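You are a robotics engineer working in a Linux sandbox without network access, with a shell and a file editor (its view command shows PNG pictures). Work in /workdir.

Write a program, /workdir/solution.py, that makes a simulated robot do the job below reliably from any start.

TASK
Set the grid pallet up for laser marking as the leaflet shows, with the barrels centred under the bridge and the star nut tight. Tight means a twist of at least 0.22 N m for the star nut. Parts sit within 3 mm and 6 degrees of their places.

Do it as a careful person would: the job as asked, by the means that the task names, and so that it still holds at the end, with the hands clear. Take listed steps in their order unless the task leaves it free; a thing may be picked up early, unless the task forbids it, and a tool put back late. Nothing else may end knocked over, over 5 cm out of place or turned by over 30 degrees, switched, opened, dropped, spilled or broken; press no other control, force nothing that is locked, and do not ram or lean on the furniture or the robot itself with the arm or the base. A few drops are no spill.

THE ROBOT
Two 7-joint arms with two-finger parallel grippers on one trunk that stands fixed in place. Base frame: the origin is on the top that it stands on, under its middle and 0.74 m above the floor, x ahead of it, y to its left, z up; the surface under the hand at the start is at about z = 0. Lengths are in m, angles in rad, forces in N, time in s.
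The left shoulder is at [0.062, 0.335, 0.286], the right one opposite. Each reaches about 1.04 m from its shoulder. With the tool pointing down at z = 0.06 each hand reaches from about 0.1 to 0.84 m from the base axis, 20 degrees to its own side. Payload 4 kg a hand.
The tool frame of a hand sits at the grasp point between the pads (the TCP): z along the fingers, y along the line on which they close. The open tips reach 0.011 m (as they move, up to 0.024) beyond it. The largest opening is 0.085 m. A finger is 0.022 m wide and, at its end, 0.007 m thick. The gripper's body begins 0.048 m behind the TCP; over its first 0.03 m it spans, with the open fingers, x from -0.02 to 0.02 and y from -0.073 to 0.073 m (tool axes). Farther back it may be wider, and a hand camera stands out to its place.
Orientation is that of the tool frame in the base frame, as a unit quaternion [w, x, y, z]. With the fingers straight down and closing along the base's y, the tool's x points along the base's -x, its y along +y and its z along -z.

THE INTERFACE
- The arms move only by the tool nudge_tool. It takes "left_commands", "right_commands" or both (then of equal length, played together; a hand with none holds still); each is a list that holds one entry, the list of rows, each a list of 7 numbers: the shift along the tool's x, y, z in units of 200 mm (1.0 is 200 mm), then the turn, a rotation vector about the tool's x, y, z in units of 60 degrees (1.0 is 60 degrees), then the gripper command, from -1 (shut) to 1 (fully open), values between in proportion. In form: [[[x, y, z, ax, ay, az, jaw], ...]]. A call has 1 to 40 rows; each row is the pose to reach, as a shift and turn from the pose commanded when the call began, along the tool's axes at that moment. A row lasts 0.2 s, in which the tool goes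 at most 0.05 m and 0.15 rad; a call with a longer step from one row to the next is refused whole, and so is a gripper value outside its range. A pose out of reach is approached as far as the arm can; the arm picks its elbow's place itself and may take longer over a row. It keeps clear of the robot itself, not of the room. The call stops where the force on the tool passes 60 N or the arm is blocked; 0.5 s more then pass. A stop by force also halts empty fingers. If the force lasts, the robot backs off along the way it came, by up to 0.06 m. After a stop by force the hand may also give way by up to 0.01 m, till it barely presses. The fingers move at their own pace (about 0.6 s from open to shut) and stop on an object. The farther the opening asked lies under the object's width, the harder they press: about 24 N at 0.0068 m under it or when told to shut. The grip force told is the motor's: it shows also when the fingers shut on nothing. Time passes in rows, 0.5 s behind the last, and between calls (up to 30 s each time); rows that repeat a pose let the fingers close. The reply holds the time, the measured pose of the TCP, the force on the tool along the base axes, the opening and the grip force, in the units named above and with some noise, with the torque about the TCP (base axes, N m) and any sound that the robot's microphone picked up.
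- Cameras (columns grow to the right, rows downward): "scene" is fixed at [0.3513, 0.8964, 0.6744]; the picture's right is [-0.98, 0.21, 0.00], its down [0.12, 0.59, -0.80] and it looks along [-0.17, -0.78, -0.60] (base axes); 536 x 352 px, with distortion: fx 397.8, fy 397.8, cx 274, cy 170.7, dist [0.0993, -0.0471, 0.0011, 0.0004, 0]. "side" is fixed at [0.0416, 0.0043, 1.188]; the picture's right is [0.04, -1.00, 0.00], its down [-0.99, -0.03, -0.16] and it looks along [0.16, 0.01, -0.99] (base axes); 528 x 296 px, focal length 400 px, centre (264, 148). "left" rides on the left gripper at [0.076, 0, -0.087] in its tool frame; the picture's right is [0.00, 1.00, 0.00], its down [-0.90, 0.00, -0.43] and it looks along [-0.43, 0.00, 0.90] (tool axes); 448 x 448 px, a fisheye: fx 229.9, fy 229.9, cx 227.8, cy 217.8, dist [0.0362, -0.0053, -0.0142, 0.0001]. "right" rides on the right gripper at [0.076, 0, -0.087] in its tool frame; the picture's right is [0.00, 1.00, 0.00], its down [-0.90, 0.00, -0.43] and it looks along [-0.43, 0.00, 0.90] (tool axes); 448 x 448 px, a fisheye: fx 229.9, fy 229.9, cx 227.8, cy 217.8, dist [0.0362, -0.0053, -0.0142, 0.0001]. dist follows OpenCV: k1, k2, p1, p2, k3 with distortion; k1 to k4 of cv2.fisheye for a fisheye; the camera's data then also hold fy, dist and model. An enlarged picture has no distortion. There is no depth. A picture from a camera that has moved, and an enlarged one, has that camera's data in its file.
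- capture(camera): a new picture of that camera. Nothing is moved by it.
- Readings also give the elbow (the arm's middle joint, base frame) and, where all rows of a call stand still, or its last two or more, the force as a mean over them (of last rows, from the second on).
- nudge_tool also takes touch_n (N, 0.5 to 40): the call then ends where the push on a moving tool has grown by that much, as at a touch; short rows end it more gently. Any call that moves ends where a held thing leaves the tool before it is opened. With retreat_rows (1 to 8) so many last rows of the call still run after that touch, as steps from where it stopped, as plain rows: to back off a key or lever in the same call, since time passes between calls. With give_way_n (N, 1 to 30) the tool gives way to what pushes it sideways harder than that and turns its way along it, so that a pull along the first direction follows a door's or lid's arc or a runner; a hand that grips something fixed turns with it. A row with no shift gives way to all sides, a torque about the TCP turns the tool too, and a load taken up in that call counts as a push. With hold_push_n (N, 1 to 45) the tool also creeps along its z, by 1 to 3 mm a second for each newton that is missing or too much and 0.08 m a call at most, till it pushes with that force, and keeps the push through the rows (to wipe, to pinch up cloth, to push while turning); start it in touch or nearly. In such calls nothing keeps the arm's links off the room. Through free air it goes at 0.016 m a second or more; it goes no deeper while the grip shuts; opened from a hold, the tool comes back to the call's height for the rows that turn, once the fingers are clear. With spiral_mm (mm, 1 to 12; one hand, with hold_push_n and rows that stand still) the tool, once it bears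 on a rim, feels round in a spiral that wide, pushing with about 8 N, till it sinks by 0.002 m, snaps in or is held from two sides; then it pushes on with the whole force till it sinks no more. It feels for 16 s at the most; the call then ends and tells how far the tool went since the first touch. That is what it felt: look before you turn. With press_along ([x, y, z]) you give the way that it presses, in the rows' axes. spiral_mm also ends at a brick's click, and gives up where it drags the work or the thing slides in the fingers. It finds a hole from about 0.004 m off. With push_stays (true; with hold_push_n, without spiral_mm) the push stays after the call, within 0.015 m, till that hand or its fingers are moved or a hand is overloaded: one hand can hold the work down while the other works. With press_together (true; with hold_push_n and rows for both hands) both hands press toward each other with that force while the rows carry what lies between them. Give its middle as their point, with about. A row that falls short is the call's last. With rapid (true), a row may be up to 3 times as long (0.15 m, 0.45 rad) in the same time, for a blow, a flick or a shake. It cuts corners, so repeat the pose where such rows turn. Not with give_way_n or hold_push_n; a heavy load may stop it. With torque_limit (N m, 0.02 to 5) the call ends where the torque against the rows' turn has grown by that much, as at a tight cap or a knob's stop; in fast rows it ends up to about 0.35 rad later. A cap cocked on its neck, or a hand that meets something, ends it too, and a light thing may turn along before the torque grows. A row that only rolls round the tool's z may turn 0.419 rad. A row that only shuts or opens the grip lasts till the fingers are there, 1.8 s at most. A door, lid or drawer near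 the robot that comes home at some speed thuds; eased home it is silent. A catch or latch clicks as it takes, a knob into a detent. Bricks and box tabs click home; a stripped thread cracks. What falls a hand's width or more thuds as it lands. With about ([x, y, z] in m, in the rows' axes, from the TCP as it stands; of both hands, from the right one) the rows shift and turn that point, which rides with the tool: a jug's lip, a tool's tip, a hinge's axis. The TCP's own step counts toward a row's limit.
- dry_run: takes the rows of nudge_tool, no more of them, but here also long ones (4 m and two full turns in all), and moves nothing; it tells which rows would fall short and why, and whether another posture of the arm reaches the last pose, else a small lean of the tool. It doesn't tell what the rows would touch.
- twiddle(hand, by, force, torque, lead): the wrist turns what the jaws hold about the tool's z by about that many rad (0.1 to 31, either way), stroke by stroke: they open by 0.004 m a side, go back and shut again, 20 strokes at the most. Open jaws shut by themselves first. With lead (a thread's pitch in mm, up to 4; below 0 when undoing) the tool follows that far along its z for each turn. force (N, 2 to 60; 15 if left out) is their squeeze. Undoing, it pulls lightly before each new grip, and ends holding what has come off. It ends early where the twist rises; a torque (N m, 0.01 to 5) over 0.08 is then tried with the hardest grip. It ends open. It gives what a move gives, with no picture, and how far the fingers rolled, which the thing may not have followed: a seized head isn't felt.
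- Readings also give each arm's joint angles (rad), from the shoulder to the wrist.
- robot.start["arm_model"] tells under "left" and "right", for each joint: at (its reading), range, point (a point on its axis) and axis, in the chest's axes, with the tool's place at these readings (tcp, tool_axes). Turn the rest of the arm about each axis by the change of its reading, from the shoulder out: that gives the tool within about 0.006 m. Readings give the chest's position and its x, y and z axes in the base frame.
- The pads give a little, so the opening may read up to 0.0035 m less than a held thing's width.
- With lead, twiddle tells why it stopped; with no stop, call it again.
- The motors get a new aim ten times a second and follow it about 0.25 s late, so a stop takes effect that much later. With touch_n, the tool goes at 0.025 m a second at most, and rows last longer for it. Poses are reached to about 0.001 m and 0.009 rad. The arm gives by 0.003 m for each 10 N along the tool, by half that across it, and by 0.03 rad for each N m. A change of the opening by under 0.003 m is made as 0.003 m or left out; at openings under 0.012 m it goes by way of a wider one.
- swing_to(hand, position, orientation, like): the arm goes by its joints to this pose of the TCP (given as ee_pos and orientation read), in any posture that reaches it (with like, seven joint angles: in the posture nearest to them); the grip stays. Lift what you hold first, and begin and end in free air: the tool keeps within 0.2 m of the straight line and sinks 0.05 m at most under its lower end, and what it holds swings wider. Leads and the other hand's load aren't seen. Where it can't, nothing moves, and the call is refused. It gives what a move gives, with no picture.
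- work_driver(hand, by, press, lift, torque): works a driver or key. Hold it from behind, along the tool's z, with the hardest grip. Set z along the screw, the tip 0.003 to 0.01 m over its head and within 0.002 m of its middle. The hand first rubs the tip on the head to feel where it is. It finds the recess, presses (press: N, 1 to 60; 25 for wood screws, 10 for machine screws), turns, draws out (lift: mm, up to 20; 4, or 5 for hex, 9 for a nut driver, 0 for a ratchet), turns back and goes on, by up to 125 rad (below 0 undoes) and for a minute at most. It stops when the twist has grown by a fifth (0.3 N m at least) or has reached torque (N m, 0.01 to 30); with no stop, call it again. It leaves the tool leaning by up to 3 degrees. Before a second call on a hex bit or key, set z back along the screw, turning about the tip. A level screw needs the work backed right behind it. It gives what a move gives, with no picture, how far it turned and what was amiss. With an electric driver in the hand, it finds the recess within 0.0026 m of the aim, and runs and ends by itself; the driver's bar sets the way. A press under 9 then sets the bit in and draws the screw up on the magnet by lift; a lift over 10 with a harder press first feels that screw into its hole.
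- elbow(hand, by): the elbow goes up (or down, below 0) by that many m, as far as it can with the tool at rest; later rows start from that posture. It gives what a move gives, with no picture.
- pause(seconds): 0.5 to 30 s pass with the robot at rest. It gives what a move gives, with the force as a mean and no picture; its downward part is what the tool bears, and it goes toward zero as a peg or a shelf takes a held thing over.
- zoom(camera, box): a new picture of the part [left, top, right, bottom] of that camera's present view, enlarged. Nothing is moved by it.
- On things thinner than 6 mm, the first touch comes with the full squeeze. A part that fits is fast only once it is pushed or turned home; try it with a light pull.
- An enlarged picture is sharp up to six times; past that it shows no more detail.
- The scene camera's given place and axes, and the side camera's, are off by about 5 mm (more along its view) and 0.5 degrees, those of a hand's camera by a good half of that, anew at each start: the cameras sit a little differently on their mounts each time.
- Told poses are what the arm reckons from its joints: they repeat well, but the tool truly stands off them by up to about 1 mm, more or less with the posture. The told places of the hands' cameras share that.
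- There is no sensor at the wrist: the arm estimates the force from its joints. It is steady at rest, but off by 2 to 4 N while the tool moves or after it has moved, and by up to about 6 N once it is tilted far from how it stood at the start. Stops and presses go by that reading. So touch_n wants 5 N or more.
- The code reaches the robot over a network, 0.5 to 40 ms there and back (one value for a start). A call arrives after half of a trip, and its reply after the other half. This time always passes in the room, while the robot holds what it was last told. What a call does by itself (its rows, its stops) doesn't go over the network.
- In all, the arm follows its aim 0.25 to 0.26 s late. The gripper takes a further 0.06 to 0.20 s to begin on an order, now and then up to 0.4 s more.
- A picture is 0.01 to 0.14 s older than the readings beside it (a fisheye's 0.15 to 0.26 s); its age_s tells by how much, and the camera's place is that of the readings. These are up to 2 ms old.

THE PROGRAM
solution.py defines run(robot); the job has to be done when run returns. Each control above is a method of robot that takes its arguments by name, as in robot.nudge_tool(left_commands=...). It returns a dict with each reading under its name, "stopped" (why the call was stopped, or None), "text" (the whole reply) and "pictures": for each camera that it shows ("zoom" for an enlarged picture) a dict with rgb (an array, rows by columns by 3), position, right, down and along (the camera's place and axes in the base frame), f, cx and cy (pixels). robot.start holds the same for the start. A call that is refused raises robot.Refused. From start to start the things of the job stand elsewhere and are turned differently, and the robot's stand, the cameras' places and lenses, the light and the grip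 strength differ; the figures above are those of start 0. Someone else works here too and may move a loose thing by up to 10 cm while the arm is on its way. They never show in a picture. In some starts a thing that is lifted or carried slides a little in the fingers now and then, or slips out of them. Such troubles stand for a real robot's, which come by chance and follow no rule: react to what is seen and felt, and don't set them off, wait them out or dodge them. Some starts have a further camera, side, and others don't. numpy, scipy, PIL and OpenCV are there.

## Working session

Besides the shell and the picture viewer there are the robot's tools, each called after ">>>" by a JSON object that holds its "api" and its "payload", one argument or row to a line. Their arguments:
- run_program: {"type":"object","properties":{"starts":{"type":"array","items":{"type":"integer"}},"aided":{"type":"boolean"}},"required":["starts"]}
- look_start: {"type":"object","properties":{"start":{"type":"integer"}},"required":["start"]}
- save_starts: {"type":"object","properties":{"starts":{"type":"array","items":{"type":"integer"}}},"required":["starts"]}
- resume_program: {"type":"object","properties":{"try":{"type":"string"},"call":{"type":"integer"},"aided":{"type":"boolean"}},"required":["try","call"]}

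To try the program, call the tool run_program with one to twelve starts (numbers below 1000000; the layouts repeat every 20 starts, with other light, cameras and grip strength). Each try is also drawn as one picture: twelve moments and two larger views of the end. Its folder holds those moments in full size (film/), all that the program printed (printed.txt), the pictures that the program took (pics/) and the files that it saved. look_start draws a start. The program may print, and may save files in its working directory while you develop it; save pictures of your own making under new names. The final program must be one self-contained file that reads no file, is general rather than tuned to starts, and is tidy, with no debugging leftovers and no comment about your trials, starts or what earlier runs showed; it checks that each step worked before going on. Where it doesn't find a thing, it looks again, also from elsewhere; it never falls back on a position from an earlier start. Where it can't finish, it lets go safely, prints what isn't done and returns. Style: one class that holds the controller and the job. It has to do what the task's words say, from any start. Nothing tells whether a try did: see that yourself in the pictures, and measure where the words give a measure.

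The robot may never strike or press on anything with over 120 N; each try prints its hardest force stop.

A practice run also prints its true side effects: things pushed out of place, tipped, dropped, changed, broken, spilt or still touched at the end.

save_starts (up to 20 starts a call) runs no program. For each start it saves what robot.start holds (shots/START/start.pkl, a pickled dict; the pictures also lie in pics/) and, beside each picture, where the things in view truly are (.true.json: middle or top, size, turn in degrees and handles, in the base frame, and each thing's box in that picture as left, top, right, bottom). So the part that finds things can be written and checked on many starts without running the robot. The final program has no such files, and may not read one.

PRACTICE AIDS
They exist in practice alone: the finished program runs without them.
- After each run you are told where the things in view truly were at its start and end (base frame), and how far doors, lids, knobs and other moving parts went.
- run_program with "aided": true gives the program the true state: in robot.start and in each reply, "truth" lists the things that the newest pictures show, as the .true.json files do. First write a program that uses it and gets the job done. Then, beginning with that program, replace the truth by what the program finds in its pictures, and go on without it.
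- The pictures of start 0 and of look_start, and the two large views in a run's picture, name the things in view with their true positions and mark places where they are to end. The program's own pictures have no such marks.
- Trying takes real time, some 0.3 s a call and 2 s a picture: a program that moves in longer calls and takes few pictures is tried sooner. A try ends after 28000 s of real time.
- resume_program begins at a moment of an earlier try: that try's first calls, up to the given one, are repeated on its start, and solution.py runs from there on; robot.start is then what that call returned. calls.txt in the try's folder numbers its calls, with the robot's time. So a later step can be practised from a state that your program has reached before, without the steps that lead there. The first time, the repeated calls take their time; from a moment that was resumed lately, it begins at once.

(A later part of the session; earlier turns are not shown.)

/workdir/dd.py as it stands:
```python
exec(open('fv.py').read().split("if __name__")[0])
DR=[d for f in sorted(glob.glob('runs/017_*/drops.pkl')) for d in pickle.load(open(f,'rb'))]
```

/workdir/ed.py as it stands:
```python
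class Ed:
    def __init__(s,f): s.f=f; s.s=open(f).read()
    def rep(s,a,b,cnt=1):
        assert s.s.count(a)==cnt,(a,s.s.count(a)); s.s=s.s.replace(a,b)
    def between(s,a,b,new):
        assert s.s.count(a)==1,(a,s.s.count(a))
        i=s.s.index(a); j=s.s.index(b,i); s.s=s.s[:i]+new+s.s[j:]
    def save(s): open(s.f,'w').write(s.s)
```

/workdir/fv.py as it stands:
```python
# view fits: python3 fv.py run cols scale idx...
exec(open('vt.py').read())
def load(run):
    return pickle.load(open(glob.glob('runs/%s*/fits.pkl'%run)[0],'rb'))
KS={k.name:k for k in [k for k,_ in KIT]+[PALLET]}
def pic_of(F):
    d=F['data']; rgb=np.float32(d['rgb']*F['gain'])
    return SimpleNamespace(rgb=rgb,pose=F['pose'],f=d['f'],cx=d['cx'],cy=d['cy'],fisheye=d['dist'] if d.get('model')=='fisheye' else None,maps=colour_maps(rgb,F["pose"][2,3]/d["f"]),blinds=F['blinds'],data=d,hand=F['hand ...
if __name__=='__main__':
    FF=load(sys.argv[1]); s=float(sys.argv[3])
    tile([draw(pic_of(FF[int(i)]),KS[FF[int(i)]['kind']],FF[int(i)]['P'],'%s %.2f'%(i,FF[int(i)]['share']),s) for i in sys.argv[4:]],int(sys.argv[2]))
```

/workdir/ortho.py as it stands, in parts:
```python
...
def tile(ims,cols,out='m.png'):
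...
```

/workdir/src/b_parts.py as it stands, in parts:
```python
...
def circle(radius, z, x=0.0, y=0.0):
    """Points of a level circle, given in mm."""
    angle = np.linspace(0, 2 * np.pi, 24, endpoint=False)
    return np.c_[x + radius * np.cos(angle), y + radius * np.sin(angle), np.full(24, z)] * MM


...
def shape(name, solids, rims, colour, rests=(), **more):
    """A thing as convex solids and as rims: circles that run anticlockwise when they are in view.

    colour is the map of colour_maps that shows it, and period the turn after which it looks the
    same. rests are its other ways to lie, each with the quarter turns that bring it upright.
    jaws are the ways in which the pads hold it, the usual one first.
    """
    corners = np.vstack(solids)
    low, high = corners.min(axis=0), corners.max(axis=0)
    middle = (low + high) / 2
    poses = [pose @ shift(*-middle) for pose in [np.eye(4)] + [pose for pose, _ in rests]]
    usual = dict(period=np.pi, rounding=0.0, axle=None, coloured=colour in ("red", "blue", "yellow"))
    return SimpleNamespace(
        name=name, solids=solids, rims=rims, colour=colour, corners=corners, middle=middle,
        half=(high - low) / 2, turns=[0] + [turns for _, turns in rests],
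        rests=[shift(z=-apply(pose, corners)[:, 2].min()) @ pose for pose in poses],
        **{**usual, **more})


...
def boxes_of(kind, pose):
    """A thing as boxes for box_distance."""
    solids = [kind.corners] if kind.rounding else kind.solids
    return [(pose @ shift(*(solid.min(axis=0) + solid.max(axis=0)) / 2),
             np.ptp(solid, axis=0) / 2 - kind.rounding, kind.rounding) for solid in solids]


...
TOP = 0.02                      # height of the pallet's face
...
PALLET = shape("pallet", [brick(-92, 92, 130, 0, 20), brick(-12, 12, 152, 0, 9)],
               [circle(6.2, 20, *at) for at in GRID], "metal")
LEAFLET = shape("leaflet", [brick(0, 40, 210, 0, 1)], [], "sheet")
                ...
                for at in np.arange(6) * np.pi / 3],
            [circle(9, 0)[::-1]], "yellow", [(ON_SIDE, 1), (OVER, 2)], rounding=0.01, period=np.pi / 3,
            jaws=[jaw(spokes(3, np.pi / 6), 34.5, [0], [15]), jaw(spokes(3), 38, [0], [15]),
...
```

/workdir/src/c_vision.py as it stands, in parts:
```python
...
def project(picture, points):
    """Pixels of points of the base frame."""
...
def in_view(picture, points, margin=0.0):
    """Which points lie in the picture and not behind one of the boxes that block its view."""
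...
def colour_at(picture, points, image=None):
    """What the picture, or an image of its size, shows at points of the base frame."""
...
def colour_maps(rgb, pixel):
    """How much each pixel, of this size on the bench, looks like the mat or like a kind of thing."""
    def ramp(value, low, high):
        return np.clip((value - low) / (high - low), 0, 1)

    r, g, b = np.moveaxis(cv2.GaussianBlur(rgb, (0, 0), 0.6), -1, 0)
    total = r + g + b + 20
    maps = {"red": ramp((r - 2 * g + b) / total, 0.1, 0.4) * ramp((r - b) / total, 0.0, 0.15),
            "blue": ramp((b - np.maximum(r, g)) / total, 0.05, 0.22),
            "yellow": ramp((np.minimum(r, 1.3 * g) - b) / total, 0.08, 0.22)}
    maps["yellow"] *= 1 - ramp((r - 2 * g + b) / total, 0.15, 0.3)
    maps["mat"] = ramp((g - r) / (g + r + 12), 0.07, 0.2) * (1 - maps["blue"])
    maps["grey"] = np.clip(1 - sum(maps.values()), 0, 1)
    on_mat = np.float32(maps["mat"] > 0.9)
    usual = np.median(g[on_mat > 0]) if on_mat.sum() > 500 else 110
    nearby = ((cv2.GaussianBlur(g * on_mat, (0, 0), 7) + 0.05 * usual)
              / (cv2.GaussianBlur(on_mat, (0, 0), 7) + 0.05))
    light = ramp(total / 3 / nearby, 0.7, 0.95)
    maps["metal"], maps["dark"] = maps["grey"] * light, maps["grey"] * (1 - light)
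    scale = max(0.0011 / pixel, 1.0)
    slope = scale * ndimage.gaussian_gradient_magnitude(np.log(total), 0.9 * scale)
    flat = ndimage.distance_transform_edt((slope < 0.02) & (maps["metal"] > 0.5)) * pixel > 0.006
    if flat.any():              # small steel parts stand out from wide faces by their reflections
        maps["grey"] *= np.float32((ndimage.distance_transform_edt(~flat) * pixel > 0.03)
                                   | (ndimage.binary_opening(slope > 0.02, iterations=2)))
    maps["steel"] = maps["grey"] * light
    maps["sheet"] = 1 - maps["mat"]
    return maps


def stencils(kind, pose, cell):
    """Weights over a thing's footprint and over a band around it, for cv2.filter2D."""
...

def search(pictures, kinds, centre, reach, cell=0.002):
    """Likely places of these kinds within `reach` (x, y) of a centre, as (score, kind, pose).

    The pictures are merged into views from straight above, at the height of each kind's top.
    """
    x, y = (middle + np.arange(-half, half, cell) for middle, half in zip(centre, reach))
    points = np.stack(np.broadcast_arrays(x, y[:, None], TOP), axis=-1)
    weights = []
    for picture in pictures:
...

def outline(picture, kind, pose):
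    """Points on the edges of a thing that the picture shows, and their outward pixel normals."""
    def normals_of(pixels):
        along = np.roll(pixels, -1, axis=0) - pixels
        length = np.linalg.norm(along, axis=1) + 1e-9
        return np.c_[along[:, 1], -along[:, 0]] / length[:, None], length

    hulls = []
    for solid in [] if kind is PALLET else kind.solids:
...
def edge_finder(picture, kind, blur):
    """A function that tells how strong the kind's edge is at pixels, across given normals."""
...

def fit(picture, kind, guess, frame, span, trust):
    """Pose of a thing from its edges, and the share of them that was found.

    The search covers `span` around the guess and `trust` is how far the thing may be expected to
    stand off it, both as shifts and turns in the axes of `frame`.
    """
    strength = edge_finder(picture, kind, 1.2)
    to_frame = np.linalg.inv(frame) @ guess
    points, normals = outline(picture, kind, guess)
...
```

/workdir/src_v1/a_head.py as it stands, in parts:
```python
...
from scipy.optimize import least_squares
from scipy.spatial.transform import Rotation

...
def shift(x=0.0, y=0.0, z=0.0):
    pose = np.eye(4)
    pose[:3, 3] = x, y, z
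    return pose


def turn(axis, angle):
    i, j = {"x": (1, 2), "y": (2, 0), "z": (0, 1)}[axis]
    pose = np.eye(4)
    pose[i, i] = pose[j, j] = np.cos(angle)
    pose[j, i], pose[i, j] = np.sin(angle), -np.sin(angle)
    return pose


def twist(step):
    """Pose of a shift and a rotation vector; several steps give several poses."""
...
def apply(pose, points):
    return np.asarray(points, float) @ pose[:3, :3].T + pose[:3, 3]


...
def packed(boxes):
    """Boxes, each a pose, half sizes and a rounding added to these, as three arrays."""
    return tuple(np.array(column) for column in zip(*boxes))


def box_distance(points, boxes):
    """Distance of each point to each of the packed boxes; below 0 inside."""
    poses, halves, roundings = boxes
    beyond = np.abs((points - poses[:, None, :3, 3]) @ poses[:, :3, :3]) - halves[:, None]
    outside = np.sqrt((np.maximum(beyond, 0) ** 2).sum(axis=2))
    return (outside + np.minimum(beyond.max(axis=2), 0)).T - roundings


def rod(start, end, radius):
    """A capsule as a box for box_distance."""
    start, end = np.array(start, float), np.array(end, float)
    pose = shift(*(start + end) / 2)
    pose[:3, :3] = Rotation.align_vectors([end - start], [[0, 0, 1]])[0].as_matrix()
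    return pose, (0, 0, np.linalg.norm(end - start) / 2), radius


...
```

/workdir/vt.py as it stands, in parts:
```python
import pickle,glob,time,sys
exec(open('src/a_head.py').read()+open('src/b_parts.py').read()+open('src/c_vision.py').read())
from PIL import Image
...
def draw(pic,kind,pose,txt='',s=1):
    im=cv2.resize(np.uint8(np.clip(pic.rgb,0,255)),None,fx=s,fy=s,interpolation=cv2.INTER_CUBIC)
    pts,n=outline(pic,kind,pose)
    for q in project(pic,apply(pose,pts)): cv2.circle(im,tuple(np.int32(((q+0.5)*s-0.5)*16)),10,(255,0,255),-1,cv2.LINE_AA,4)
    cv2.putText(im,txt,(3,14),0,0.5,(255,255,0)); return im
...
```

View /workdir/m.png

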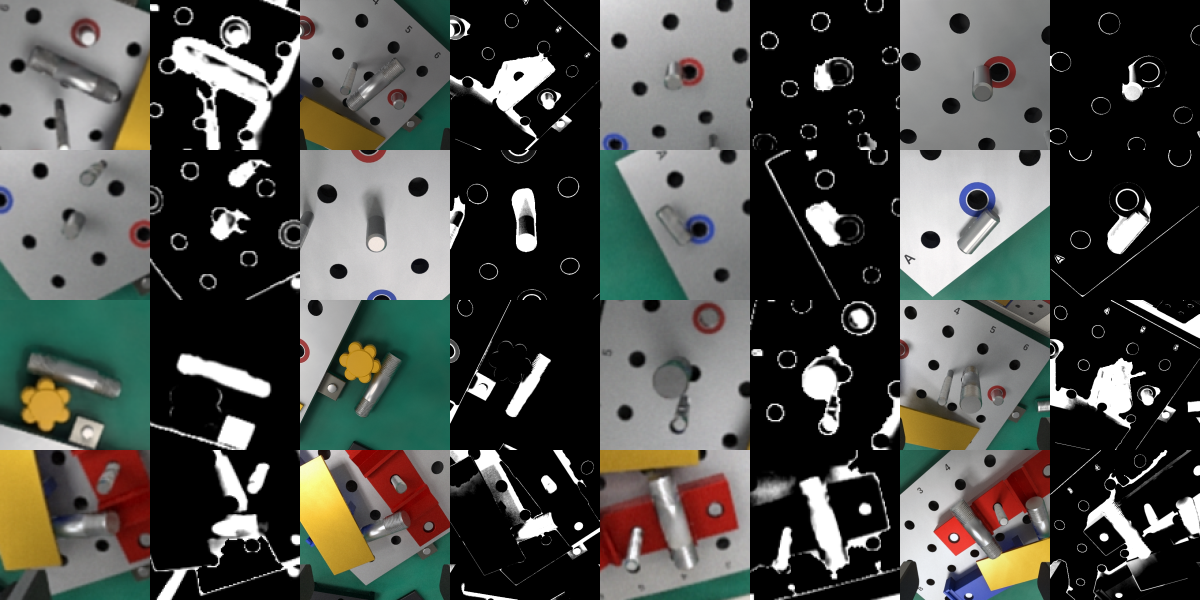

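```bash
cd /workdir && python3 - <<'EOF'
from ed import Ed
e=Ed('src/c_vision.py')
e.between('''    scale = max(0.0011 / pixel, 1.0)''','''    maps["sheet"]''','''    scale = max(0.0011 / pixel, 1.0)            # steel parts stand out from wide faces by their gleam
    calm = scale * ndimage.gaussian_gradient_magnitude(np.log(total), 0.9 * scale) < 0.022
    faces = ndimage.label(ndimage.distance_transform_edt(calm & (maps["metal"] > 0.5)) > 1.5 * scale)[0]
    wide = (np.bincount(faces.ravel())[faces] * pixel ** 2 > 0.018 ** 2) & (faces > 0)
    maps["steel"] = maps["metal"] * (ndimage.distance_transform_edt(~wide) > 4 * scale)
''')
e.between('def search(pictures','def outline(','''def search(pictures, kind, rests, centre, reach, cell=0.002):
    """Likely places of a kind within `reach` (x, y) of a centre, as (score, pose), the best first.

    The pictures are merged into views from straight above, at the height of its top in each rest.
    """
    x, y = (middle + np.arange(-half, half, cell) for middle, half in zip(centre, reach))
    points = np.stack(np.broadcast_arrays(x, y[:, None], TOP), axis=-1)
    weights = []
    for picture in pictures:
        coarse = points[1::3, 1::3]
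        distance = np.linalg.norm(coarse - picture.pose[:3, 3], axis=-1)
        weight = in_view(picture, coarse, 0.004) * (picture.pose[2, 3] / distance) ** 3 / distance
        weights.append(cv2.resize(np.float32(weight), (len(x), len(y))) ** 2)

    def from_above(colour, height, unseen):
        level = np.dstack([points[..., :2], np.full(points.shape[:2], height)])
        return (sum(weight * colour_at(picture, level, picture.maps[colour])
                    for picture, weight in zip(pictures, weights) if weight.any())
                + 0.01 * unseen) / (sum(weights) + 0.01)

    found = []
    for rest in rests:
        corners = apply(rest, kind.corners)
        on_end = kind.axle is not None and abs(rest[2, :3] @ kind.axle) > 0.9
        alike = from_above(kind.colour, max(corners[:, 2].max() - (0.001 if on_end else 0.004), 0), 0.3)
        period = kind.period if rest[2, 2] > 0.9 else np.pi
        count = 1 if on_end else max(int(period * np.abs(corners[:, :2]).max() / 0.008), 6)
        yaws = (np.arange(count) / count - 0.5) * period
        best, best_yaw = np.full(alike.shape, -1.0), np.zeros(alike.shape)
        for yaw in np.arange(-0.4, 0.41, 0.02) if kind is LEAFLET else yaws:
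            inside, band = stencils(kind, turn("z", yaw) @ rest, cell)
            score = cv2.filter2D(alike, -1, inside - band, borderType=cv2.BORDER_CONSTANT)
            best_yaw[score > best] = yaw
            best = np.maximum(best, score)
        best = cv2.GaussianBlur(best, (0, 0), 0.7)
        peaks = (best == ndimage.maximum_filter(best, int(0.02 / cell))) & (best > 0.2)
        found += [(best[row, column], shift(x[column], y[row]) @ turn("z", best_yaw[row, column]) @ rest)
                  for row, column in np.argwhere(peaks)]
    return sorted(found, key=lambda place: -place[0])


def carve(pictures, kind, centre, solid):
    """For each way that a kind can lie, the pose near a point that keeps it best within its
    silhouettes and out of the solid boxes, as (score, pose)."""
    size = np.linalg.norm(kind.half) + 0.018
    cell, corner = size / 24, np.array([centre[0] - size, centre[1] - size, -0.004])
    points = corner + cell * np.moveaxis(np.indices((49, 49, int((0.07 + size) / cell))), 0, -1)
    votes = np.array([np.where(in_view(picture, points.reshape(49, -1, 3)),
                               colour_at(picture, points.reshape(49, -1, 3), picture.maps[kind.colour]),
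                               0.7) for picture in pictures])
    depth = -np.minimum(box_distance(points.reshape(-1, 3), solid).min(axis=1), points[..., 2].ravel())
    votes = (votes.min(axis=0) + votes.mean(axis=0)).ravel() / 2 - np.clip(depth / 0.002, 0, 2)
    votes = votes.reshape(points.shape[:3])
    random = np.random.default_rng(0)
    skin = np.vstack([solid[random.integers(len(solid), size=(2, 8 + int(np.ptp(solid, axis=0).sum() / 0.002)))]
                      .T.dot([0.7, 0.3]).T for solid in kind.solids])
    found = []
    for rest in kind.rests:
        body = (skin - kind.middle) @ rest[:3, :3].T
        states = random.uniform((-0.012, -0.012, 0, -0.4, -0.4, 0), (0.012, 0.012, 0.06, 0.4, 0.4, 2 * np.pi),
                                (2000, 6)) + (*centre[:2], apply(rest, kind.middle)[2], 0, 0, 0)
        for spread in 0.008 * 0.75 ** np.arange(10):
            turns = Rotation.from_euler("xyz", states[:, 3:]).as_matrix()
            cells = (body @ np.swapaxes(turns, 1, 2) + states[:, None, :3] - corner) / cell
            scores = ndimage.map_coordinates(votes, cells.T, order=1).mean(axis=0)
            scores -= 0.7 * states[:, 2] + 0.03 * np.hypot(*states[:, 3:5].T)
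            order = np.argsort(-scores)[:60]
            pose = shift(*states[order[0], :3])
            pose[:3, :3] = turns[order[0]] @ rest[:3, :3]
            states = np.repeat(states[order], 12, axis=0)
            states[1:] += random.normal(0, spread, (719, 6)) / (1, 1, 1, *(body.std(axis=0)[[1, 0, 0]] * 3 + 0.01))
        found.append((scores.max(), pose @ shift(*-kind.middle)))
    return found


''')
i=e.s.index('def fit(picture')
e.s=e.s[:i]+'''def fit(pictures, kind, guess, frame, span, trust):
    """Pose of a thing from its edges, and the share of them that was found.

    The search covers `span` around the guess and `trust` is how far the thing may be expected to
    stand off it, both as shifts and turns in the axes of `frame`.
    """
    to_frame, trust = np.linalg.inv(frame) @ guess, np.array(trust, float)
    finders = [edge_finder(picture, kind, 1.2) for picture in pictures]

    def edges(step):
        """For each picture that shows enough of the outline: its index, the points and their normals."""
        pose = frame @ twist(step) @ to_frame
        seen = [(index, *outline(picture, kind, pose)) for index, picture in enumerate(pictures)]
        return [edge for edge in seen if len(edge[1]) >= 12]

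    def pixels_at(steps, index, points):
        poses = frame @ twist(steps) @ to_frame
        return project(pictures[index],
                       points @ np.swapaxes(poses[:, :3, :3], 1, 2) + poses[:, None, :3, 3])

    def pull(step, index, points, normals):
        """How many pixels each point moves across its edge for a change of the step."""
        pixels = pixels_at(step + np.vstack([np.zeros(6), 1e-4 * np.eye(6)]), index, points)
        return pixels[0], np.einsum("kpi,pi->pk", pixels[1:] - pixels[0], normals) / 1e-4

    def settle(step):
        for window in (max(stride, 6), max(0.6 * stride, 5), 4, 3, 2.5, 2.5):
            offsets, profiles, slopes = np.arange(-window, window + 0.01, 0.25), [], []
            for index, points, normals in edges(step):
                pixels, slope = pull(step, index, points, normals)
                profiles.append(finders[index](pixels[:, None] + offsets[:, None] * normals[:, None],
                                               normals[:, None]))
                slopes.append(slope)
            if not profiles:
                return 0.0, step
            profile, slope = np.vstack(profiles), np.vstack(slopes)
            peak = (profile * np.exp(-0.5 * (offsets / (1.5 * window)) ** 2)).argmax(axis=1)
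            height, miss = profile[np.arange(len(peak)), peak], offsets[peak]
            weight = height ** 2 / (height ** 2 + 0.1 ** 2) * (np.abs(miss) < window)
            change = np.zeros(6)
            for _ in range(4):
                heed = weight / (1 + ((miss - slope @ change) / (0.35 * window)) ** 2) / 4
                change = np.linalg.solve(slope.T * heed @ slope + np.diag(1 / trust ** 2),
                                         slope.T * heed @ miss - step / trust ** 2)
            step = step + change
        return np.mean(weight * np.exp(-0.5 * ((miss - slope @ change) / 1.5) ** 2)), step

    few = [(index, points[::thin], normals[::thin]) for index, points, normals in edges(np.zeros(6))
           for thin in [len(points) * len(pictures) // 120 + 1]]
    if not few:
        return guess, 0.0
    pace = np.percentile(np.abs(np.vstack([pull(np.zeros(6), *edge)[1] for edge in few])), 85, axis=0)
    for stride in np.arange(3.5, 20):       # pixels from one tried pose to the next
        counts = np.round(np.array(span) * pace / stride).astype(int)
        if np.prod(2 * counts + 1) < 12000:
            break
    steps = np.array(list(itertools.product(
        *[np.linspace(-s, s, 2 * n + 1) if n else [0.0] for s, n in zip(span, counts)])))
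    seen = np.hstack([edge_finder(pictures[index], kind, stride / 2.5)(
        pixels_at(steps, index, points), normals[None]) for index, points, normals in few])
    scores = (seen / (seen + 0.1)).mean(axis=1)
    results = []
    while len(results) < 4 and scores.max() > 0:
        step = steps[scores.argmax()]
        results.append(settle(step))
        scores[(np.abs(steps - step) * pace).max(axis=1) < 2.5 * stride] = 0
    share, step = max(results, key=lambda result: result[0], default=(0.0, np.zeros(6)))
    return frame @ twist(step) @ to_frame, share
'''
e.save()
EOF
cat > vc.py <<'EOF'
exec(open('/workdir/dd.py').read())
from multiprocessing import Pool
def desc(k,P): return '%s t%d'%(np.int32(apply(P,k.middle)*1e3),np.degrees(np.arccos(np.clip(P[2,2],-1,1))))
def one(i):
    d=DR[i]; k=KS[d['kind']]; c=np.array(d['true']['centre']); t0=time.process_time()
    pal=d['pallet']; stud=apply(pal,(.02,-.04,0))
    known=boxes_of(PALLET,shift(z=-.001)@pal)+[rod(stud,stud+(0,0,.081),.004)]+[b for n,P,pl in d['things'] for b in boxes_of(KS[n],P)]
    Z=[pic_of(z) for z in d['zoom']]
    for p in Z: p.blinds=p.blinds+[b for b in known if np.linalg.norm(b[0][:2,3]-c[:2])<.12+max(b[1])]
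    rng=np.random.default_rng(i); res=[]
    for s,P in carve(Z,k,c+rng.normal(0,.003,3),packed(known)):
        mid=shift(*apply(P,k.middle)); a=min(.003/max(k.half),.15)
        Q,sh=fit(Z,k,P,mid,(.002,.002,.005,a,a,a),(.01,.01,.01,.2,.2,.2))
        res.append((sh,s,P,Q))
    res.sort(key=lambda r:-r[0]-r[1]*.5)
    Q=res[0][3]; err=np.linalg.norm(apply(Q,k.middle)-c)*1e3
    return '%2d %-6s true %s t%d | err %.0f %s'%(i,k.name[-6:],np.int32(c*1e3),d['true']['tilt'],err,' | '.join('%.2f %.2f %s'%(sh,s,desc(k,Q).split(']')[1]) for sh,s,P,Q in res))+' cpu %.0f'%(time.process_time()-t0),[draw(p,k,Q,str(i),.4) for p in Z[:2]]
if __name__=='__main__':
    R=Pool(8).map(one,[int(a) for a in sys.argv[1:]] or range(len(DR)))
    for r in R: print(r[0])
    if len(R)<13: tile([im for r in R for im in r[1]],6)
EOF
nproc; OMP_NUM_THREADS=1 python3 vc.py
```

```text
2
 0  block true [411 348  14] t0 | err 8 0.35 0.73  t68 | 0.29 0.82  t95 | 0.24 0.68  t157 | 0.11 0.59  t107 cpu 2
 1 e nest true [310  26  51] t0 | err 1 0.76 0.69  t179 | 0.75 0.69  t0 | 0.34 0.62  t113 | 0.27 0.64  t91 cpu 4
 2 nk tag true [314 -71  31] t10 | err 1 0.93 0.72  t10 cpu 1
 3 barrel true [389 -69  29] t90 | err 1 0.54 0.86  t21 | 0.23 0.72  t99 cpu 2
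 4 barrel true [397 -63  29] t90 | err 32 0.38 0.97  t13 | 0.29 0.92  t114 cpu 2
 5 bridge true [ 425 -141   20] t13 | err 10 0.41 0.58  t75 | 0.38 0.60  t77 | 0.38 0.56  t120 | 0.27 0.49  t105 cpu 3
 6 ar nut true [301 -49  49] t170 | err 15 0.08 0.97  t80 | 0.05 0.98  t177 | 0.04 0.98  t3 cpu 4
 7 bridge true [ 452 -261   16] t126 | err 18 0.46 0.65  t54 | 0.39 0.69  t101 | 0.37 0.65  t162 | 0.29 0.57  t70 cpu 3
 8 ar nut true [ 401 -252   13] t180 | err 9 0.66 0.93  t0 | 0.46 0.97  t179 | 0.20 0.93  t72 cpu 5
 9 ng pin true [381  76  35] t0 | err 1 0.65 0.61  t0 | 0.42 0.51  t12 cpu 3
10 ng pin true [354 -15  35] t0 | err 1 0.57 0.69  t0 | 0.33 0.54  t24 cpu 3
11 ng pin true [296 122  26] t90 | err 3 0.43 0.84  t90 | 0.41 0.77  t69 cpu 3
12 ng pin true [309 120  35] t0 | err 3 0.46 0.88  t9 | 0.36 0.87  t151 cpu 3
13  block true [307 129  34] t0 | err 13 0.41 0.67  t139 | 0.37 0.74  t65 | 0.21 0.82  t92 | 0.15 0.47  t78 cpu 2
14 e nest true [355 124  43] t21 | err 1 0.72 0.73  t21 | 0.70 0.73  t158 | 0.28 0.61  t110 | 0.21 0.63  t87 cpu 4
15 nk tag true [325 -19  22] t0 | err 1 0.90 0.70  t0 cpu 1
16 barrel true [ 395 -131    9] t90 | err 2 0.53 0.62  t1 | 0.46 0.68  t25 cpu 2
17 barrel true [366 -13  38] t73 | err 7 0.49 0.85  t29 | 0.40 0.81  t55 cpu 2
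18 bridge true [ 434 -213   10] t0 | err 15 0.46 0.52  t75 | 0.43 0.56  t104 | 0.42 0.49  t104 | 0.14 0.53  t98 cpu 3
19 ar nut true [412 -99  13] t0 | err 1 0.80 0.97  t0 | 0.55 0.96  t179 | 0.19 0.96  t81 cpu 4
20  block true [276  64  14] t0 | err 6 0.33 0.86  t88 | 0.32 0.73  t144 | 0.23 0.77  t75 | 0.15 0.63  t81 cpu 2
21 e nest true [335 -27  33] t0 | err 3 0.67 0.69  t1 | 0.64 0.69  t179 | 0.21 0.60  t71 | 0.22 0.57  t93 cpu 4
22 nk tag true [ 314 -150   34] t13 | err 15 0.56 0.72  t13 cpu 1
23 barrel true [ 412 -288    9] t90 | err 15 0.39 0.76  t19 | 0.26 0.65  t25 cpu 2
24 barrel true [ 400 -161   55] t180 | err 1 0.40 0.76  t90 | 0.18 0.54  t24 cpu 2
25 bridge true [ 386 -265   21] t164 | err 5 0.53 0.51  t134 | 0.48 0.55  t77 | 0.36 0.52  t45 | 0.20 0.50  t115 cpu 3
26 ar nut true [ 384 -178   35] t58 | err 7 0.15 0.71  t79 | 0.17 0.65  t77 | 0.17 0.66  t114 cpu 4
27 nk tag true [320  68  48] t4 | err 2 0.38 0.67  t11 cpu 2
28 barrel true [346  32  42] t65 | err 28 0.37 0.86  t3 | 0.28 0.71  t81 cpu 3
29 barrel true [385  90  53] t90 | err 1 0.66 0.77  t6 | 0.34 0.75  t95 cpu 3
30 bridge true [242 -30  10] t180 | err 5 0.56 0.48  t118 | 0.51 0.52  t99 | 0.51 0.47  t77 | 0.21 0.40  t90 cpu 3
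31 ar nut true [ 346 -117   13] t180 | err 9 0.83 0.93  t0 | 0.58 0.97  t179 | 0.22 0.93  t58 cpu 4
```

```bash
cd /workdir && sed -i 's/Pool(8)/Pool(2)/' vc.py && OMP_NUM_THREADS=1 python3 vc.py 0 5 18 30 8 23 7 25 26 > /dev/null
```

```text
(no output)
```

View /workdir/m.png

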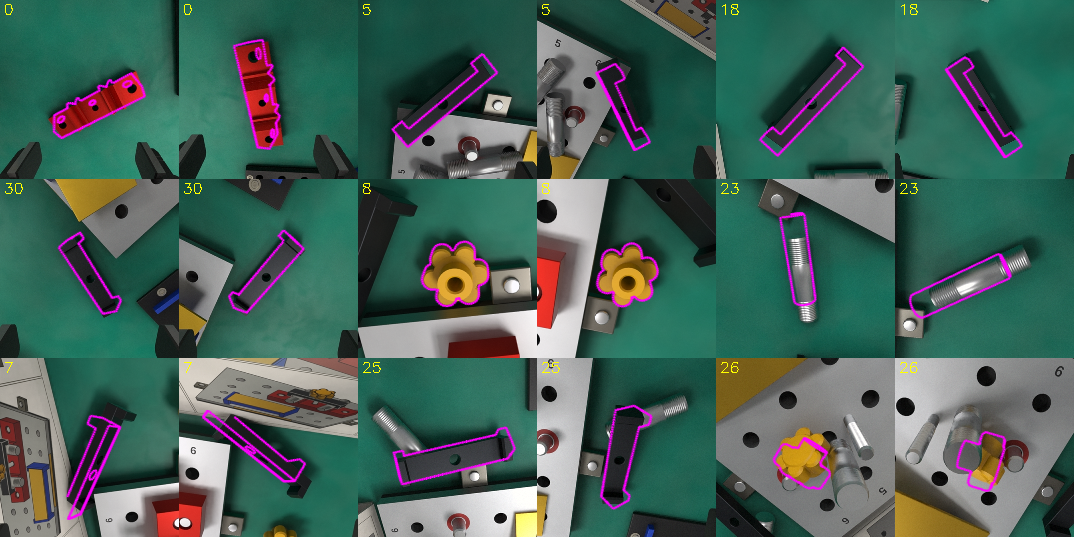

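```bash
cd /workdir && python3 - <<'EOF'
from ed import Ed
e=Ed('src/c_vision.py')
e.between('def carve(','def outline(','''def skin(kind, count):
    """Points spread over a kind's surface, about its middle, and their normals."""
    hulls = [ConvexHull(solid) for solid in kind.solids]
    faces = np.vstack([hull.points[hull.simplices] for hull in hulls])
    areas = np.linalg.norm(np.cross(faces[:, 1] - faces[:, 0], faces[:, 2] - faces[:, 0]), axis=1)
    chosen = np.searchsorted(np.cumsum(areas), (np.arange(count) + 0.5) / count * areas.sum())
    points = np.einsum("pc,pci->pi", np.random.default_rng(0).dirichlet(np.ones(3), count), faces[chosen])
    normals = np.vstack([hull.equations for hull in hulls])[chosen, :3]
    beside = np.c_[points + 0.0005 * normals, np.ones(count)]
    bare = np.all([(beside @ hull.equations.T).max(axis=1) > 0 for hull in hulls], axis=0)
    return points[bare] - kind.middle, normals[bare]


def fill_silhouettes(pictures, kind, centre, solid):
    """For each way that a kind can lie, the pose near a point that best fills its silhouettes
    while it rests on the bench or on the solid boxes, as (score, pose)."""
    size = np.linalg.norm(kind.half) + 0.02
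    cell, corner = size / 30, np.array([centre[0] - size, centre[1] - size, -0.01])
    counts = 61, 61, int((0.08 + size) / cell)
    points = (corner + cell * np.moveaxis(np.indices(counts), 0, -1)).reshape(61, -1, 3)
    votes = [(in_view(picture, points) * (2 * colour_at(picture, points, picture.maps[kind.colour]) - 1))
             .reshape(counts) for picture in pictures]
    room = np.array([np.minimum(box_distance(part, solid).min(axis=1), part[:, 2])
                     for part in points]).reshape(counts)
    rays = np.array([picture.pose[:3, 3] - centre for picture in pictures])
    rays /= np.linalg.norm(rays, axis=1, keepdims=True)
    body, normals = skin(kind, 400)
    random, found = np.random.default_rng(0), []
    for rest in kind.rests:
        lever = np.abs(body @ rest[:3, :3].T).mean(axis=0)
        lever = np.r_[1, 1, 1, 2 * np.hypot(lever[[1, 0, 0]], lever[[2, 2, 1]])]
        states = random.uniform((-0.012, -0.012, 0, -0.3, -0.3, 0), (0.012, 0.012, 0.05, 0.3, 0.3, 6.3),
                                (1500, 6)) + (*centre[:2], apply(rest, kind.middle)[2], 0, 0, 0)
        for spread in 0.006 * 0.82 ** np.arange(14):
            turns = Rotation.from_euler("xyz", states[:, 3:]).as_matrix() @ rest[:3, :3]
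            cells = ((body @ np.swapaxes(turns, 1, 2) + states[:, None, :3] - corner) / cell).T
            facing = np.abs(normals @ (rays @ turns).transpose(1, 2, 0))
            scores = 2 * np.mean([share * ndimage.map_coordinates(vote, cells, order=1)
                                  for share, vote in zip(facing, votes)], axis=(0, 1))
            gap = ndimage.map_coordinates(room, cells, order=1, mode="nearest").min(axis=0)
            scores -= 20 * np.abs(gap) + 0.05 * np.hypot(*states[:, 3:5].T)
            order = np.argsort(-scores)[:40]
            pose = shift(*states[order[0], :3])
            pose[:3, :3] = turns[order[0]]
            states = np.repeat(states[order], 10, axis=0)
            states[1:] += random.normal(0, spread, (399, 6)) * random.random((399, 1)) / lever
        found.append((scores.max(), pose @ shift(*-kind.middle)))
    return found


''')
e.save()
e=Ed('src/a_head.py'); e.rep('from scipy.spatial.transform','from scipy.spatial import ConvexHull\nfrom scipy.spatial.transform'); e.save()
e=Ed('src/b_parts.py'); e.rep('[circle(9, 0)[::-1]]','[circle(4.2, 0)[::-1]]'); e.save()
EOF
sed -i 's/in carve(/in fill_silhouettes(/; s/key=lambda r:-r\[0\]-r\[1\]\*.5/key=lambda r:-r[0]*.5-r[1]/; s/(.002,.002,.005,a,a,a),(.01,.01,.01,.2,.2,.2)/(.002,.002,.002,a,a,a),(.004,.004,.002,.1,.1,.1)/' vc.py; OMP_NUM_THREADS=1 python3 vc.py
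```

```text
 0  block true [411 348  14] t0 | err 1 0.63 0.82  t2 | 0.60 0.78  t179 | 0.25 0.71  t77 | 0.11 0.10  t92 cpu 3
 1 e nest true [310  26  51] t0 | err 1 0.76 0.92  t179 | 0.75 0.90  t0 | 0.54 0.85  t148 | 0.28 0.37  t81 cpu 4
 2 nk tag true [314 -71  31] t10 | err 1 0.93 1.58  t10 cpu 2
 3 barrel true [389 -69  29] t90 | err 1 0.51 0.97  t5 | 0.25 0.36  t125 cpu 3
 4 barrel true [397 -63  29] t90 | err 1 0.41 1.01  t4 | 0.29 0.91  t143 cpu 3
 5 bridge true [ 425 -141   20] t13 | err 1 0.71 0.40  t13 | 0.40 0.39  t77 | 0.50 0.32  t164 | 0.25 0.04  t74 cpu 4
 6 ar nut true [301 -49  49] t170 | err 20 0.08 1.08  t6 | 0.03 1.08  t159 | 0.07 1.06  t36 cpu 4
 7 bridge true [ 452 -261   16] t126 | err 1 0.71 0.56  t126 | 0.59 0.51  t54 | 0.39 0.48  t174 | 0.18 -0.01  t97 cpu 5
 8 ar nut true [ 401 -252   13] t180 | err 1 0.55 1.01  t179 | 0.66 0.88  t1 | 0.43 0.87  t26 cpu 5
 9 ng pin true [381  76  35] t0 | err 1 0.65 0.18  t0 | 0.00 -0.13  t90 cpu 3
10 ng pin true [354 -15  35] t0 | err 1 0.57 0.29  t0 | 0.00 -0.13  t90 cpu 3
11 ng pin true [296 122  26] t90 | err 1 0.48 0.74  t90 | 0.38 0.60  t70 cpu 3
12 ng pin true [309 120  35] t0 | err 15 0.43 0.72  t89 | 0.38 0.56  t22 cpu 4
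13  block true [307 129  34] t0 | err 1 0.56 0.89  t0 | 0.58 0.84  t179 | 0.27 0.75  t96 | 0.15 0.14  t94 cpu 4
14 e nest true [355 124  43] t21 | err 1 0.72 0.93  t21 | 0.54 0.94  t170 | 0.71 0.82  t22 | 0.27 0.39  t96 cpu 4
15 nk tag true [325 -19  22] t0 | err 1 0.90 1.56  t0 cpu 2
16 barrel true [ 395 -131    9] t90 | err 1 0.58 0.50  t1 | 0.25 0.08  t93 cpu 3
17 barrel true [366 -13  38] t73 | err 0 0.68 0.80  t19 | 0.25 0.39  t103 cpu 3
18 bridge true [ 434 -213   10] t0 | err 0 0.73 0.34  t0 | 0.48 0.27  t170 | 0.32 0.35  t51 | 0.24 -0.00  t77 cpu 4
19 ar nut true [412 -99  13] t0 | err 1 0.80 0.99  t0 | 0.66 0.99  t178 | 0.44 0.95  t34 cpu 3
20  block true [276  64  14] t0 | err 1 0.68 0.87  t0 | 0.72 0.83  t178 | 0.37 0.77  t46 | 0.16 0.14  t90 cpu 4
21 e nest true [335 -27  33] t0 | err 3 0.67 0.92  t1 | 0.65 0.91  t179 | 0.42 0.67  t30 | 0.25 0.34  t114 cpu 4
22 nk tag true [ 314 -150   34] t13 | err 1 0.90 1.54  t13 cpu 2
23 barrel true [ 412 -288    9] t90 | err 2 0.53 0.52  t9 | 0.22 0.04  t83 cpu 3
24 barrel true [ 400 -161   55] t180 | err 5 0.29 0.38  t99 | 0.15 0.25  t51 cpu 3
25 bridge true [ 386 -265   21] t164 | err 2 0.77 0.21  t163 | 0.48 0.31  t77 | 0.37 0.25  t47 | 0.30 0.02  t73 cpu 5
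26 ar nut true [ 384 -178   35] t58 | err 1 0.60 0.66  t57 | 0.60 0.65  t56 | 0.22 0.63  t151 cpu 4
27 nk tag true [320  68  48] t4 | err 2 0.90 1.13  t4 cpu 3
28 barrel true [346  32  42] t65 | err 22 0.26 0.79  t10 | 0.25 0.40  t124 cpu 4
29 barrel true [385  90  53] t90 | err 1 0.66 0.78  t0 | 0.35 0.41  t121 cpu 5
30 bridge true [242 -30  10] t180 | err 2 0.72 0.24  t173 | 0.39 0.31  t80 | 0.49 0.23  t9 | 0.33 -0.02  t72 cpu 5
31 ar nut true [ 346 -117   13] t180 | err 1 0.70 0.99  t179 | 0.83 0.86  t0 | 0.34 0.86  t52 cpu 3
```

```bash
cd /workdir && python3 - <<'EOF'
from ed import Ed
e=Ed('src/c_vision.py')
e.between('''    scale = max(0.0011 / pixel, 1.0) ''','''    maps["sheet"]''','''    scale = max(0.0011 / pixel, 1.0)
    calm = scale * ndimage.gaussian_gradient_magnitude(np.log(total), 0.9 * scale) < 0.022
    for name, colour, size in (("steel", "metal", 0.018), ("knob", "yellow", 0.04)):
        # a small part stands out from a wide face of its own colour by its gleams and shades
        inner = ndimage.distance_transform_edt(calm & (maps[colour] > 0.5)) > 1.5 * scale
        faces = ndimage.label(inner)[0]
        wide = inner & (np.bincount(faces.ravel())[faces] > (size / pixel) ** 2)
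        maps[name] = maps[colour] * (1 - cv2.dilate(np.uint8(wide), cv2.getStructuringElement(
            cv2.MORPH_ELLIPSE, (2 * int(3.5 * scale) + 1,) * 2)))
''')
e.between('def fill_silhouettes(','    size = np.linalg.norm','''def locate(pictures, kind, centre, solid):
    """The pose of a part that has fallen near a point, and the share of its edges that was found.

    For each way that it can lie, a swarm of poses seeks the one that best fills its silhouettes
    while it rests on the bench or on the solid boxes.
    """
''')
e.between('''    random, found = np.random.default_rng(0), []''','def outline(','''
    def merit(middles, turns):
        cells = ((body @ np.swapaxes(turns, 1, 2) + middles[:, None] - corner) / cell).T
        facing = np.abs(normals @ (rays @ turns).transpose(1, 2, 0))
        filled = np.mean([share * ndimage.map_coordinates(vote, cells, order=1)
                          for share, vote in zip(facing, votes)], axis=(0, 1))
        return 2 * filled - 20 * np.abs(ndimage.map_coordinates(room, cells, order=1).min(axis=0))

    random, found = np.random.default_rng(0), []
    for rest, turns_needed in zip(kind.rests, kind.turns):
        lever = np.abs(body @ rest[:3, :3].T).mean(axis=0)
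        lever = np.r_[1, 1, 1, 2 * np.hypot(lever[[1, 0, 0]], lever[[2, 2, 1]])]
        states = random.uniform((-0.012, -0.012, 0, -0.3, -0.3, 0), (0.012, 0.012, 0.05, 0.3, 0.3, 6.3),
                                (1500, 6)) + (*centre[:2], apply(rest, kind.middle)[2], 0, 0, 0)
        for spread in 0.006 * 0.82 ** np.arange(14):
            turns = Rotation.from_euler("xyz", states[:, 3:]).as_matrix() @ rest[:3, :3]
            order = np.argsort(0.05 * np.hypot(*states[:, 3:5].T) - merit(states[:, :3], turns))[:40]
            states = np.repeat(states[order], 10, axis=0)
            states[1:] += random.normal(0, spread, (399, 6)) * random.random((399, 1)) / lever
        middle, guess, tilt = shift(*states[0, :3]), np.eye(4), min(0.003 / max(kind.half), 0.15)
        guess[:3, :3] = turns[order[0]]
        pose, share = fit(pictures, kind, middle @ guess @ shift(*-kind.middle), middle,
                          (0.002, 0.002, 0.002, tilt, tilt, tilt), (0.004, 0.004, 0.004, 0.1, 0.1, 0.1))
        found.append((merit(apply(pose, [kind.middle]), pose[None, :3, :3])[0] + 0.7 * share
                      + 0.02 * (pose[2, 2] > 0.7), share, pose))
    _, share, pose = max(found, key=lambda place: place[0])
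    locate.found = found
    return pose, share


''')
e.rep('''    for rest, turns_needed in zip(kind.rests, kind.turns):
        lever''','''    for rest in kind.rests:
        lever''')
e.save()
e=Ed('src/b_parts.py'); e.rep('[circle(4.2, 0)[::-1]], "yellow"','[], "knob"')
e.rep('coloured=colour in ("red", "blue", "yellow"))','coloured=colour in ("red", "blue", "yellow", "knob"))'); e.save()
e=Ed('vc.py')
e.between("    rng=np.random","    return '%2d","""    rng=np.random.default_rng(i)
    W=[pic_of(z) for z in d['wide']]
    for p in W: p.blinds=p.blinds+known
    sol=packed(known); over=packed([(pal,PALLET.half+(.02,0,1),0.)])
    C=[(s,P) for s,P in search(W,k,[shift(z=z)@r for r in k.rests for z in (0,.02,.04)],d['at'][:2],(.18,.18)) if box_distance(apply(P,[k.middle]),sol).min()>min(k.half)-.003 and (apply(P,k.corners)[:,2].min()<.01 or box_distance(apply(P,[k.middle]),over).min()<0)]
    E=[np.hypot(*(apply(P,k.middle)-c)[:2]) for s,P in C]; n=next((j for j,e in enumerate(E) if e<.015),-1)
    st='cand %d/%.2f e%.0f best %.2f'%(n,C[n][0],E[n]*1e3,C[0][0]) if C else 'none'
    Q,sh=locate(Z,k,apply(C[n][1],k.middle) if n>=0 else c,sol); res=sorted(locate.found,key=lambda r:-r[0]); err=np.linalg.norm(apply(Q,k.middle)-c)*1e3
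""")
e.rep("'%.2f %.2f %s'%(sh,s,desc(k,Q).split(']')[1]) for sh,s,P,Q in res))","'%.2f %.2f%s'%(s,sh,desc(k,Q).split(']')[1]) for s,sh,Q in res[:2]))+' '+st")
e.rep("true %s t%d | err","t%d | err"); e.rep("np.int32(c*1e3),d['true']","d['true']")
e.save()
EOF
OMP_NUM_THREADS=1 python3 vc.py
```

```text
 0  block t0 | err 1 1.26 0.63 t1 | 1.05 0.60 t178 cand 0/0.90 e2 best 0.90 cpu 5
 1 e nest t0 | err 2 1.41 0.75 t0 | 1.31 0.76 t179 cand -1/0.26 e40 best 0.26 cpu 5
 2 nk tag t10 | err 1 2.23 0.93 t10 none cpu 2
 3 barrel t90 | err 1 1.38 0.52 t6 | 0.61 0.25 t133 cand -1/0.20 e63 best 0.57 cpu 3
 4 barrel t90 | err 3 1.27 0.37 t15 | 1.19 0.28 t138 cand -1/0.20 e121 best 0.62 cpu 3
 5 bridge t13 | err 1 0.86 0.71 t13 | 0.61 0.51 t164 cand 1/0.58 e5 best 0.61 cpu 5
 6 ar nut t170 | err 14 1.12 0.25 t9 | 1.06 0.20 t43 cand -1/0.21 e239 best 0.21 cpu 5
 7 bridge t126 | err 1 1.03 0.71 t126 | 0.73 0.39 t174 cand 0/0.83 e3 best 0.83 cpu 6
 8 ar nut t180 | err 1 1.45 0.66 t179 | 1.15 0.37 t43 cand 0/0.84 e1 best 0.84 cpu 5
 9 ng pin t0 | err 1 0.70 0.66 t0 | -0.13 0.00 t90 cand -1/0.31 e108 best 0.74 cpu 4
10 ng pin t0 | err 1 0.72 0.57 t0 | 0.45 0.41 t13 cand -1/0.21 e79 best 0.72 cpu 4
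11 ng pin t90 | err 1 1.12 0.48 t89 | 1.12 0.49 t89 cand -1/0.28 e229 best 0.79 cpu 4
12 ng pin t0 | err 15 1.07 0.44 t89 | 0.79 0.27 t40 cand -1/0.21 e58 best 0.79 cpu 4
13  block t0 | err 1 1.30 0.56 t0 | 1.00 0.58 t179 cand 3/0.23 e10 best 0.27 cpu 4
14 e nest t21 | err 1 1.43 0.72 t21 | 1.42 0.72 t21 none cpu 5
15 nk tag t0 | err 1 2.20 0.90 t0 none cpu 2
16 barrel t90 | err 1 0.89 0.58 t1 | 0.21 0.30 t98 cand 0/0.69 e2 best 0.69 cpu 3
17 barrel t73 | err 0 1.26 0.68 t19 | 1.06 0.34 t40 cand -1/0.20 e147 best 0.72 cpu 3
18 bridge t0 | err 0 0.77 0.73 t1 | 0.41 0.50 t165 cand 0/0.79 e1 best 0.79 cpu 5
19 ar nut t0 | err 1 1.56 0.80 t0 | 1.53 0.79 t179 cand 0/0.87 e1 best 0.87 cpu 4
20  block t0 | err 1 1.34 0.68 t0 | 1.23 0.72 t178 cand 0/0.90 e2 best 0.90 cpu 5
21 e nest t0 | err 3 1.36 0.67 t1 | 1.29 0.65 t179 cand -1/0.21 e154 best 0.22 cpu 5
22 nk tag t13 | err 1 2.21 0.90 t13 none cpu 2
23 barrel t90 | err 2 0.86 0.50 t10 | 0.10 0.23 t88 cand 0/0.78 e1 best 0.78 cpu 3
24 barrel t180 | err 1 0.62 0.37 t91 | 0.45 0.17 t59 cand -1/0.20 e220 best 0.58 cpu 3
25 bridge t164 | err 2 0.71 0.77 t163 | 0.53 0.38 t76 cand 0/0.76 e1 best 0.76 cpu 5
26 ar nut t58 | err 1 1.06 0.60 t56 | 1.03 0.59 t57 none cpu 5
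27 nk tag t4 | err 2 1.76 0.90 t4 none cpu 3
28 barrel t65 | err 23 0.55 0.29 t8 | 0.45 0.24 t115 cand -1/0.22 e65 best 0.56 cpu 5
29 barrel t90 | err 1 1.04 0.66 t0 | 0.64 0.37 t139 cand -1/0.20 e198 best 0.73 cpu 5
30 bridge t180 | err 1 0.72 0.71 t174 | 0.55 0.46 t79 cand 0/0.77 e5 best 0.77 cpu 5
31 ar nut t180 | err 1 1.56 0.83 t179 | 1.17 0.47 t24 cand 0/0.92 e4 best 0.92 cpu 4
```

```bash
cd /workdir && python3 - <<'EOF'
from ed import Ed
e=Ed('src/c_vision.py')
e.rep('''    rays = np.array([picture''','''    z = points[..., 2].reshape(counts)
    fall = z - cell - np.maximum.accumulate(np.where(room < 0.001, z, -1), axis=2)
    room = np.where(room > 0, np.maximum(room, fall), room)      # only what is under it bears it
    rays = np.array([picture''')
e.save()
e=Ed('vc.py'); e.rep("    for p in W: p.blinds=p.blinds+known\n",""); e.save()
EOF
OMP_NUM_THREADS=1 python3 vc.py | sed 's/ cpu.*//'; OMP_NUM_THREADS=1 python3 vc.py 6 26 4 >/dev/null
```

```text
 0  block t0 | err 1 1.26 0.63 t1 | 1.05 0.60 t178 cand 0/0.90 e2 best 0.90
 1 e nest t0 | err 2 1.41 0.75 t0 | 1.29 0.76 t179 cand 0/0.89 e1 best 0.89
 2 nk tag t10 | err 1 2.22 0.93 t10 cand 0/0.87 e3 best 0.87
 3 barrel t90 | err 1 1.38 0.51 t5 | 0.48 0.24 t127 cand 5/0.52 e6 best 0.59
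 4 barrel t90 | err 3 1.27 0.37 t10 | 1.13 0.28 t145 cand 4/0.51 e12 best 0.62
 5 bridge t13 | err 1 0.86 0.71 t13 | 0.51 0.38 t76 cand 0/0.77 e4 best 0.77
 6 ar nut t170 | err 9 1.12 0.25 t138 | 1.10 0.24 t6 cand 0/0.69 e10 best 0.69
 7 bridge t126 | err 1 1.01 0.71 t126 | 0.71 0.40 t174 cand 0/0.86 e3 best 0.86
 8 ar nut t180 | err 1 1.45 0.66 t179 | 1.32 0.67 t0 cand 0/0.91 e3 best 0.91
 9 ng pin t0 | err 1 0.69 0.65 t0 | -0.13 0.00 t90 cand 0/0.80 e1 best 0.80
10 ng pin t0 | err 1 0.71 0.57 t0 | 0.70 0.57 t0 cand 1/0.75 e1 best 0.82
11 ng pin t90 | err 1 1.13 0.49 t90 | 1.11 0.48 t89 cand 0/0.82 e1 best 0.82
12 ng pin t0 | err 15 1.07 0.44 t89 | 0.78 0.26 t32 cand 5/0.60 e1 best 0.79
13  block t0 | err 1 1.28 0.56 t0 | 1.06 0.66 t178 cand 0/0.92 e3 best 0.92
14 e nest t21 | err 1 1.43 0.72 t21 | 1.37 0.70 t158 cand 0/0.88 e2 best 0.88
15 nk tag t0 | err 1 2.19 0.90 t0 cand 0/0.96 e2 best 0.96
16 barrel t90 | err 1 0.89 0.57 t1 | 0.19 0.26 t94 cand 0/0.74 e1 best 0.74
17 barrel t73 | err 0 1.30 0.68 t18 | 0.56 0.25 t97 cand 9/0.45 e8 best 0.76
18 bridge t0 | err 0 0.77 0.73 t1 | 0.41 0.50 t165 cand 1/0.79 e1 best 0.84
19 ar nut t0 | err 1 1.54 0.80 t0 | 1.48 0.79 t179 cand 0/0.96 e1 best 0.96
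20  block t0 | err 1 1.34 0.68 t0 | 1.23 0.72 t178 cand 0/0.91 e2 best 0.91
21 e nest t0 | err 3 1.36 0.67 t1 | 1.29 0.64 t179 cand 0/0.90 e1 best 0.90
22 nk tag t13 | err 1 2.19 0.90 t13 cand 0/0.90 e1 best 0.90
23 barrel t90 | err 2 0.86 0.50 t10 | 0.10 0.23 t88 cand 0/0.78 e1 best 0.78
24 barrel t180 | err 1 0.62 0.45 t90 | 0.35 0.12 t39 cand 0/0.67 e2 best 0.67
25 bridge t164 | err 2 0.71 0.77 t163 | 0.55 0.48 t77 cand 0/0.76 e1 best 0.76
26 ar nut t58 | err 1 1.03 0.60 t56 | 1.02 0.60 t57 cand 0/0.75 e2 best 0.75
27 nk tag t4 | err 2 1.80 0.90 t4 cand 0/0.87 e6 best 0.87
28 barrel t65 | err 21 0.59 0.22 t11 | 0.56 0.20 t106 cand 36/0.36 e5 best 0.56
29 barrel t90 | err 1 1.01 0.65 t16 | 0.45 0.33 t78 cand 65/0.28 e13 best 0.73
30 bridge t180 | err 1 0.72 0.71 t174 | 0.55 0.46 t79 cand 0/0.77 e5 best 0.77
31 ar nut t180 | err 1 1.56 0.83 t179 | 1.17 0.47 t24 cand 0/0.92 e4 best 0.92
```

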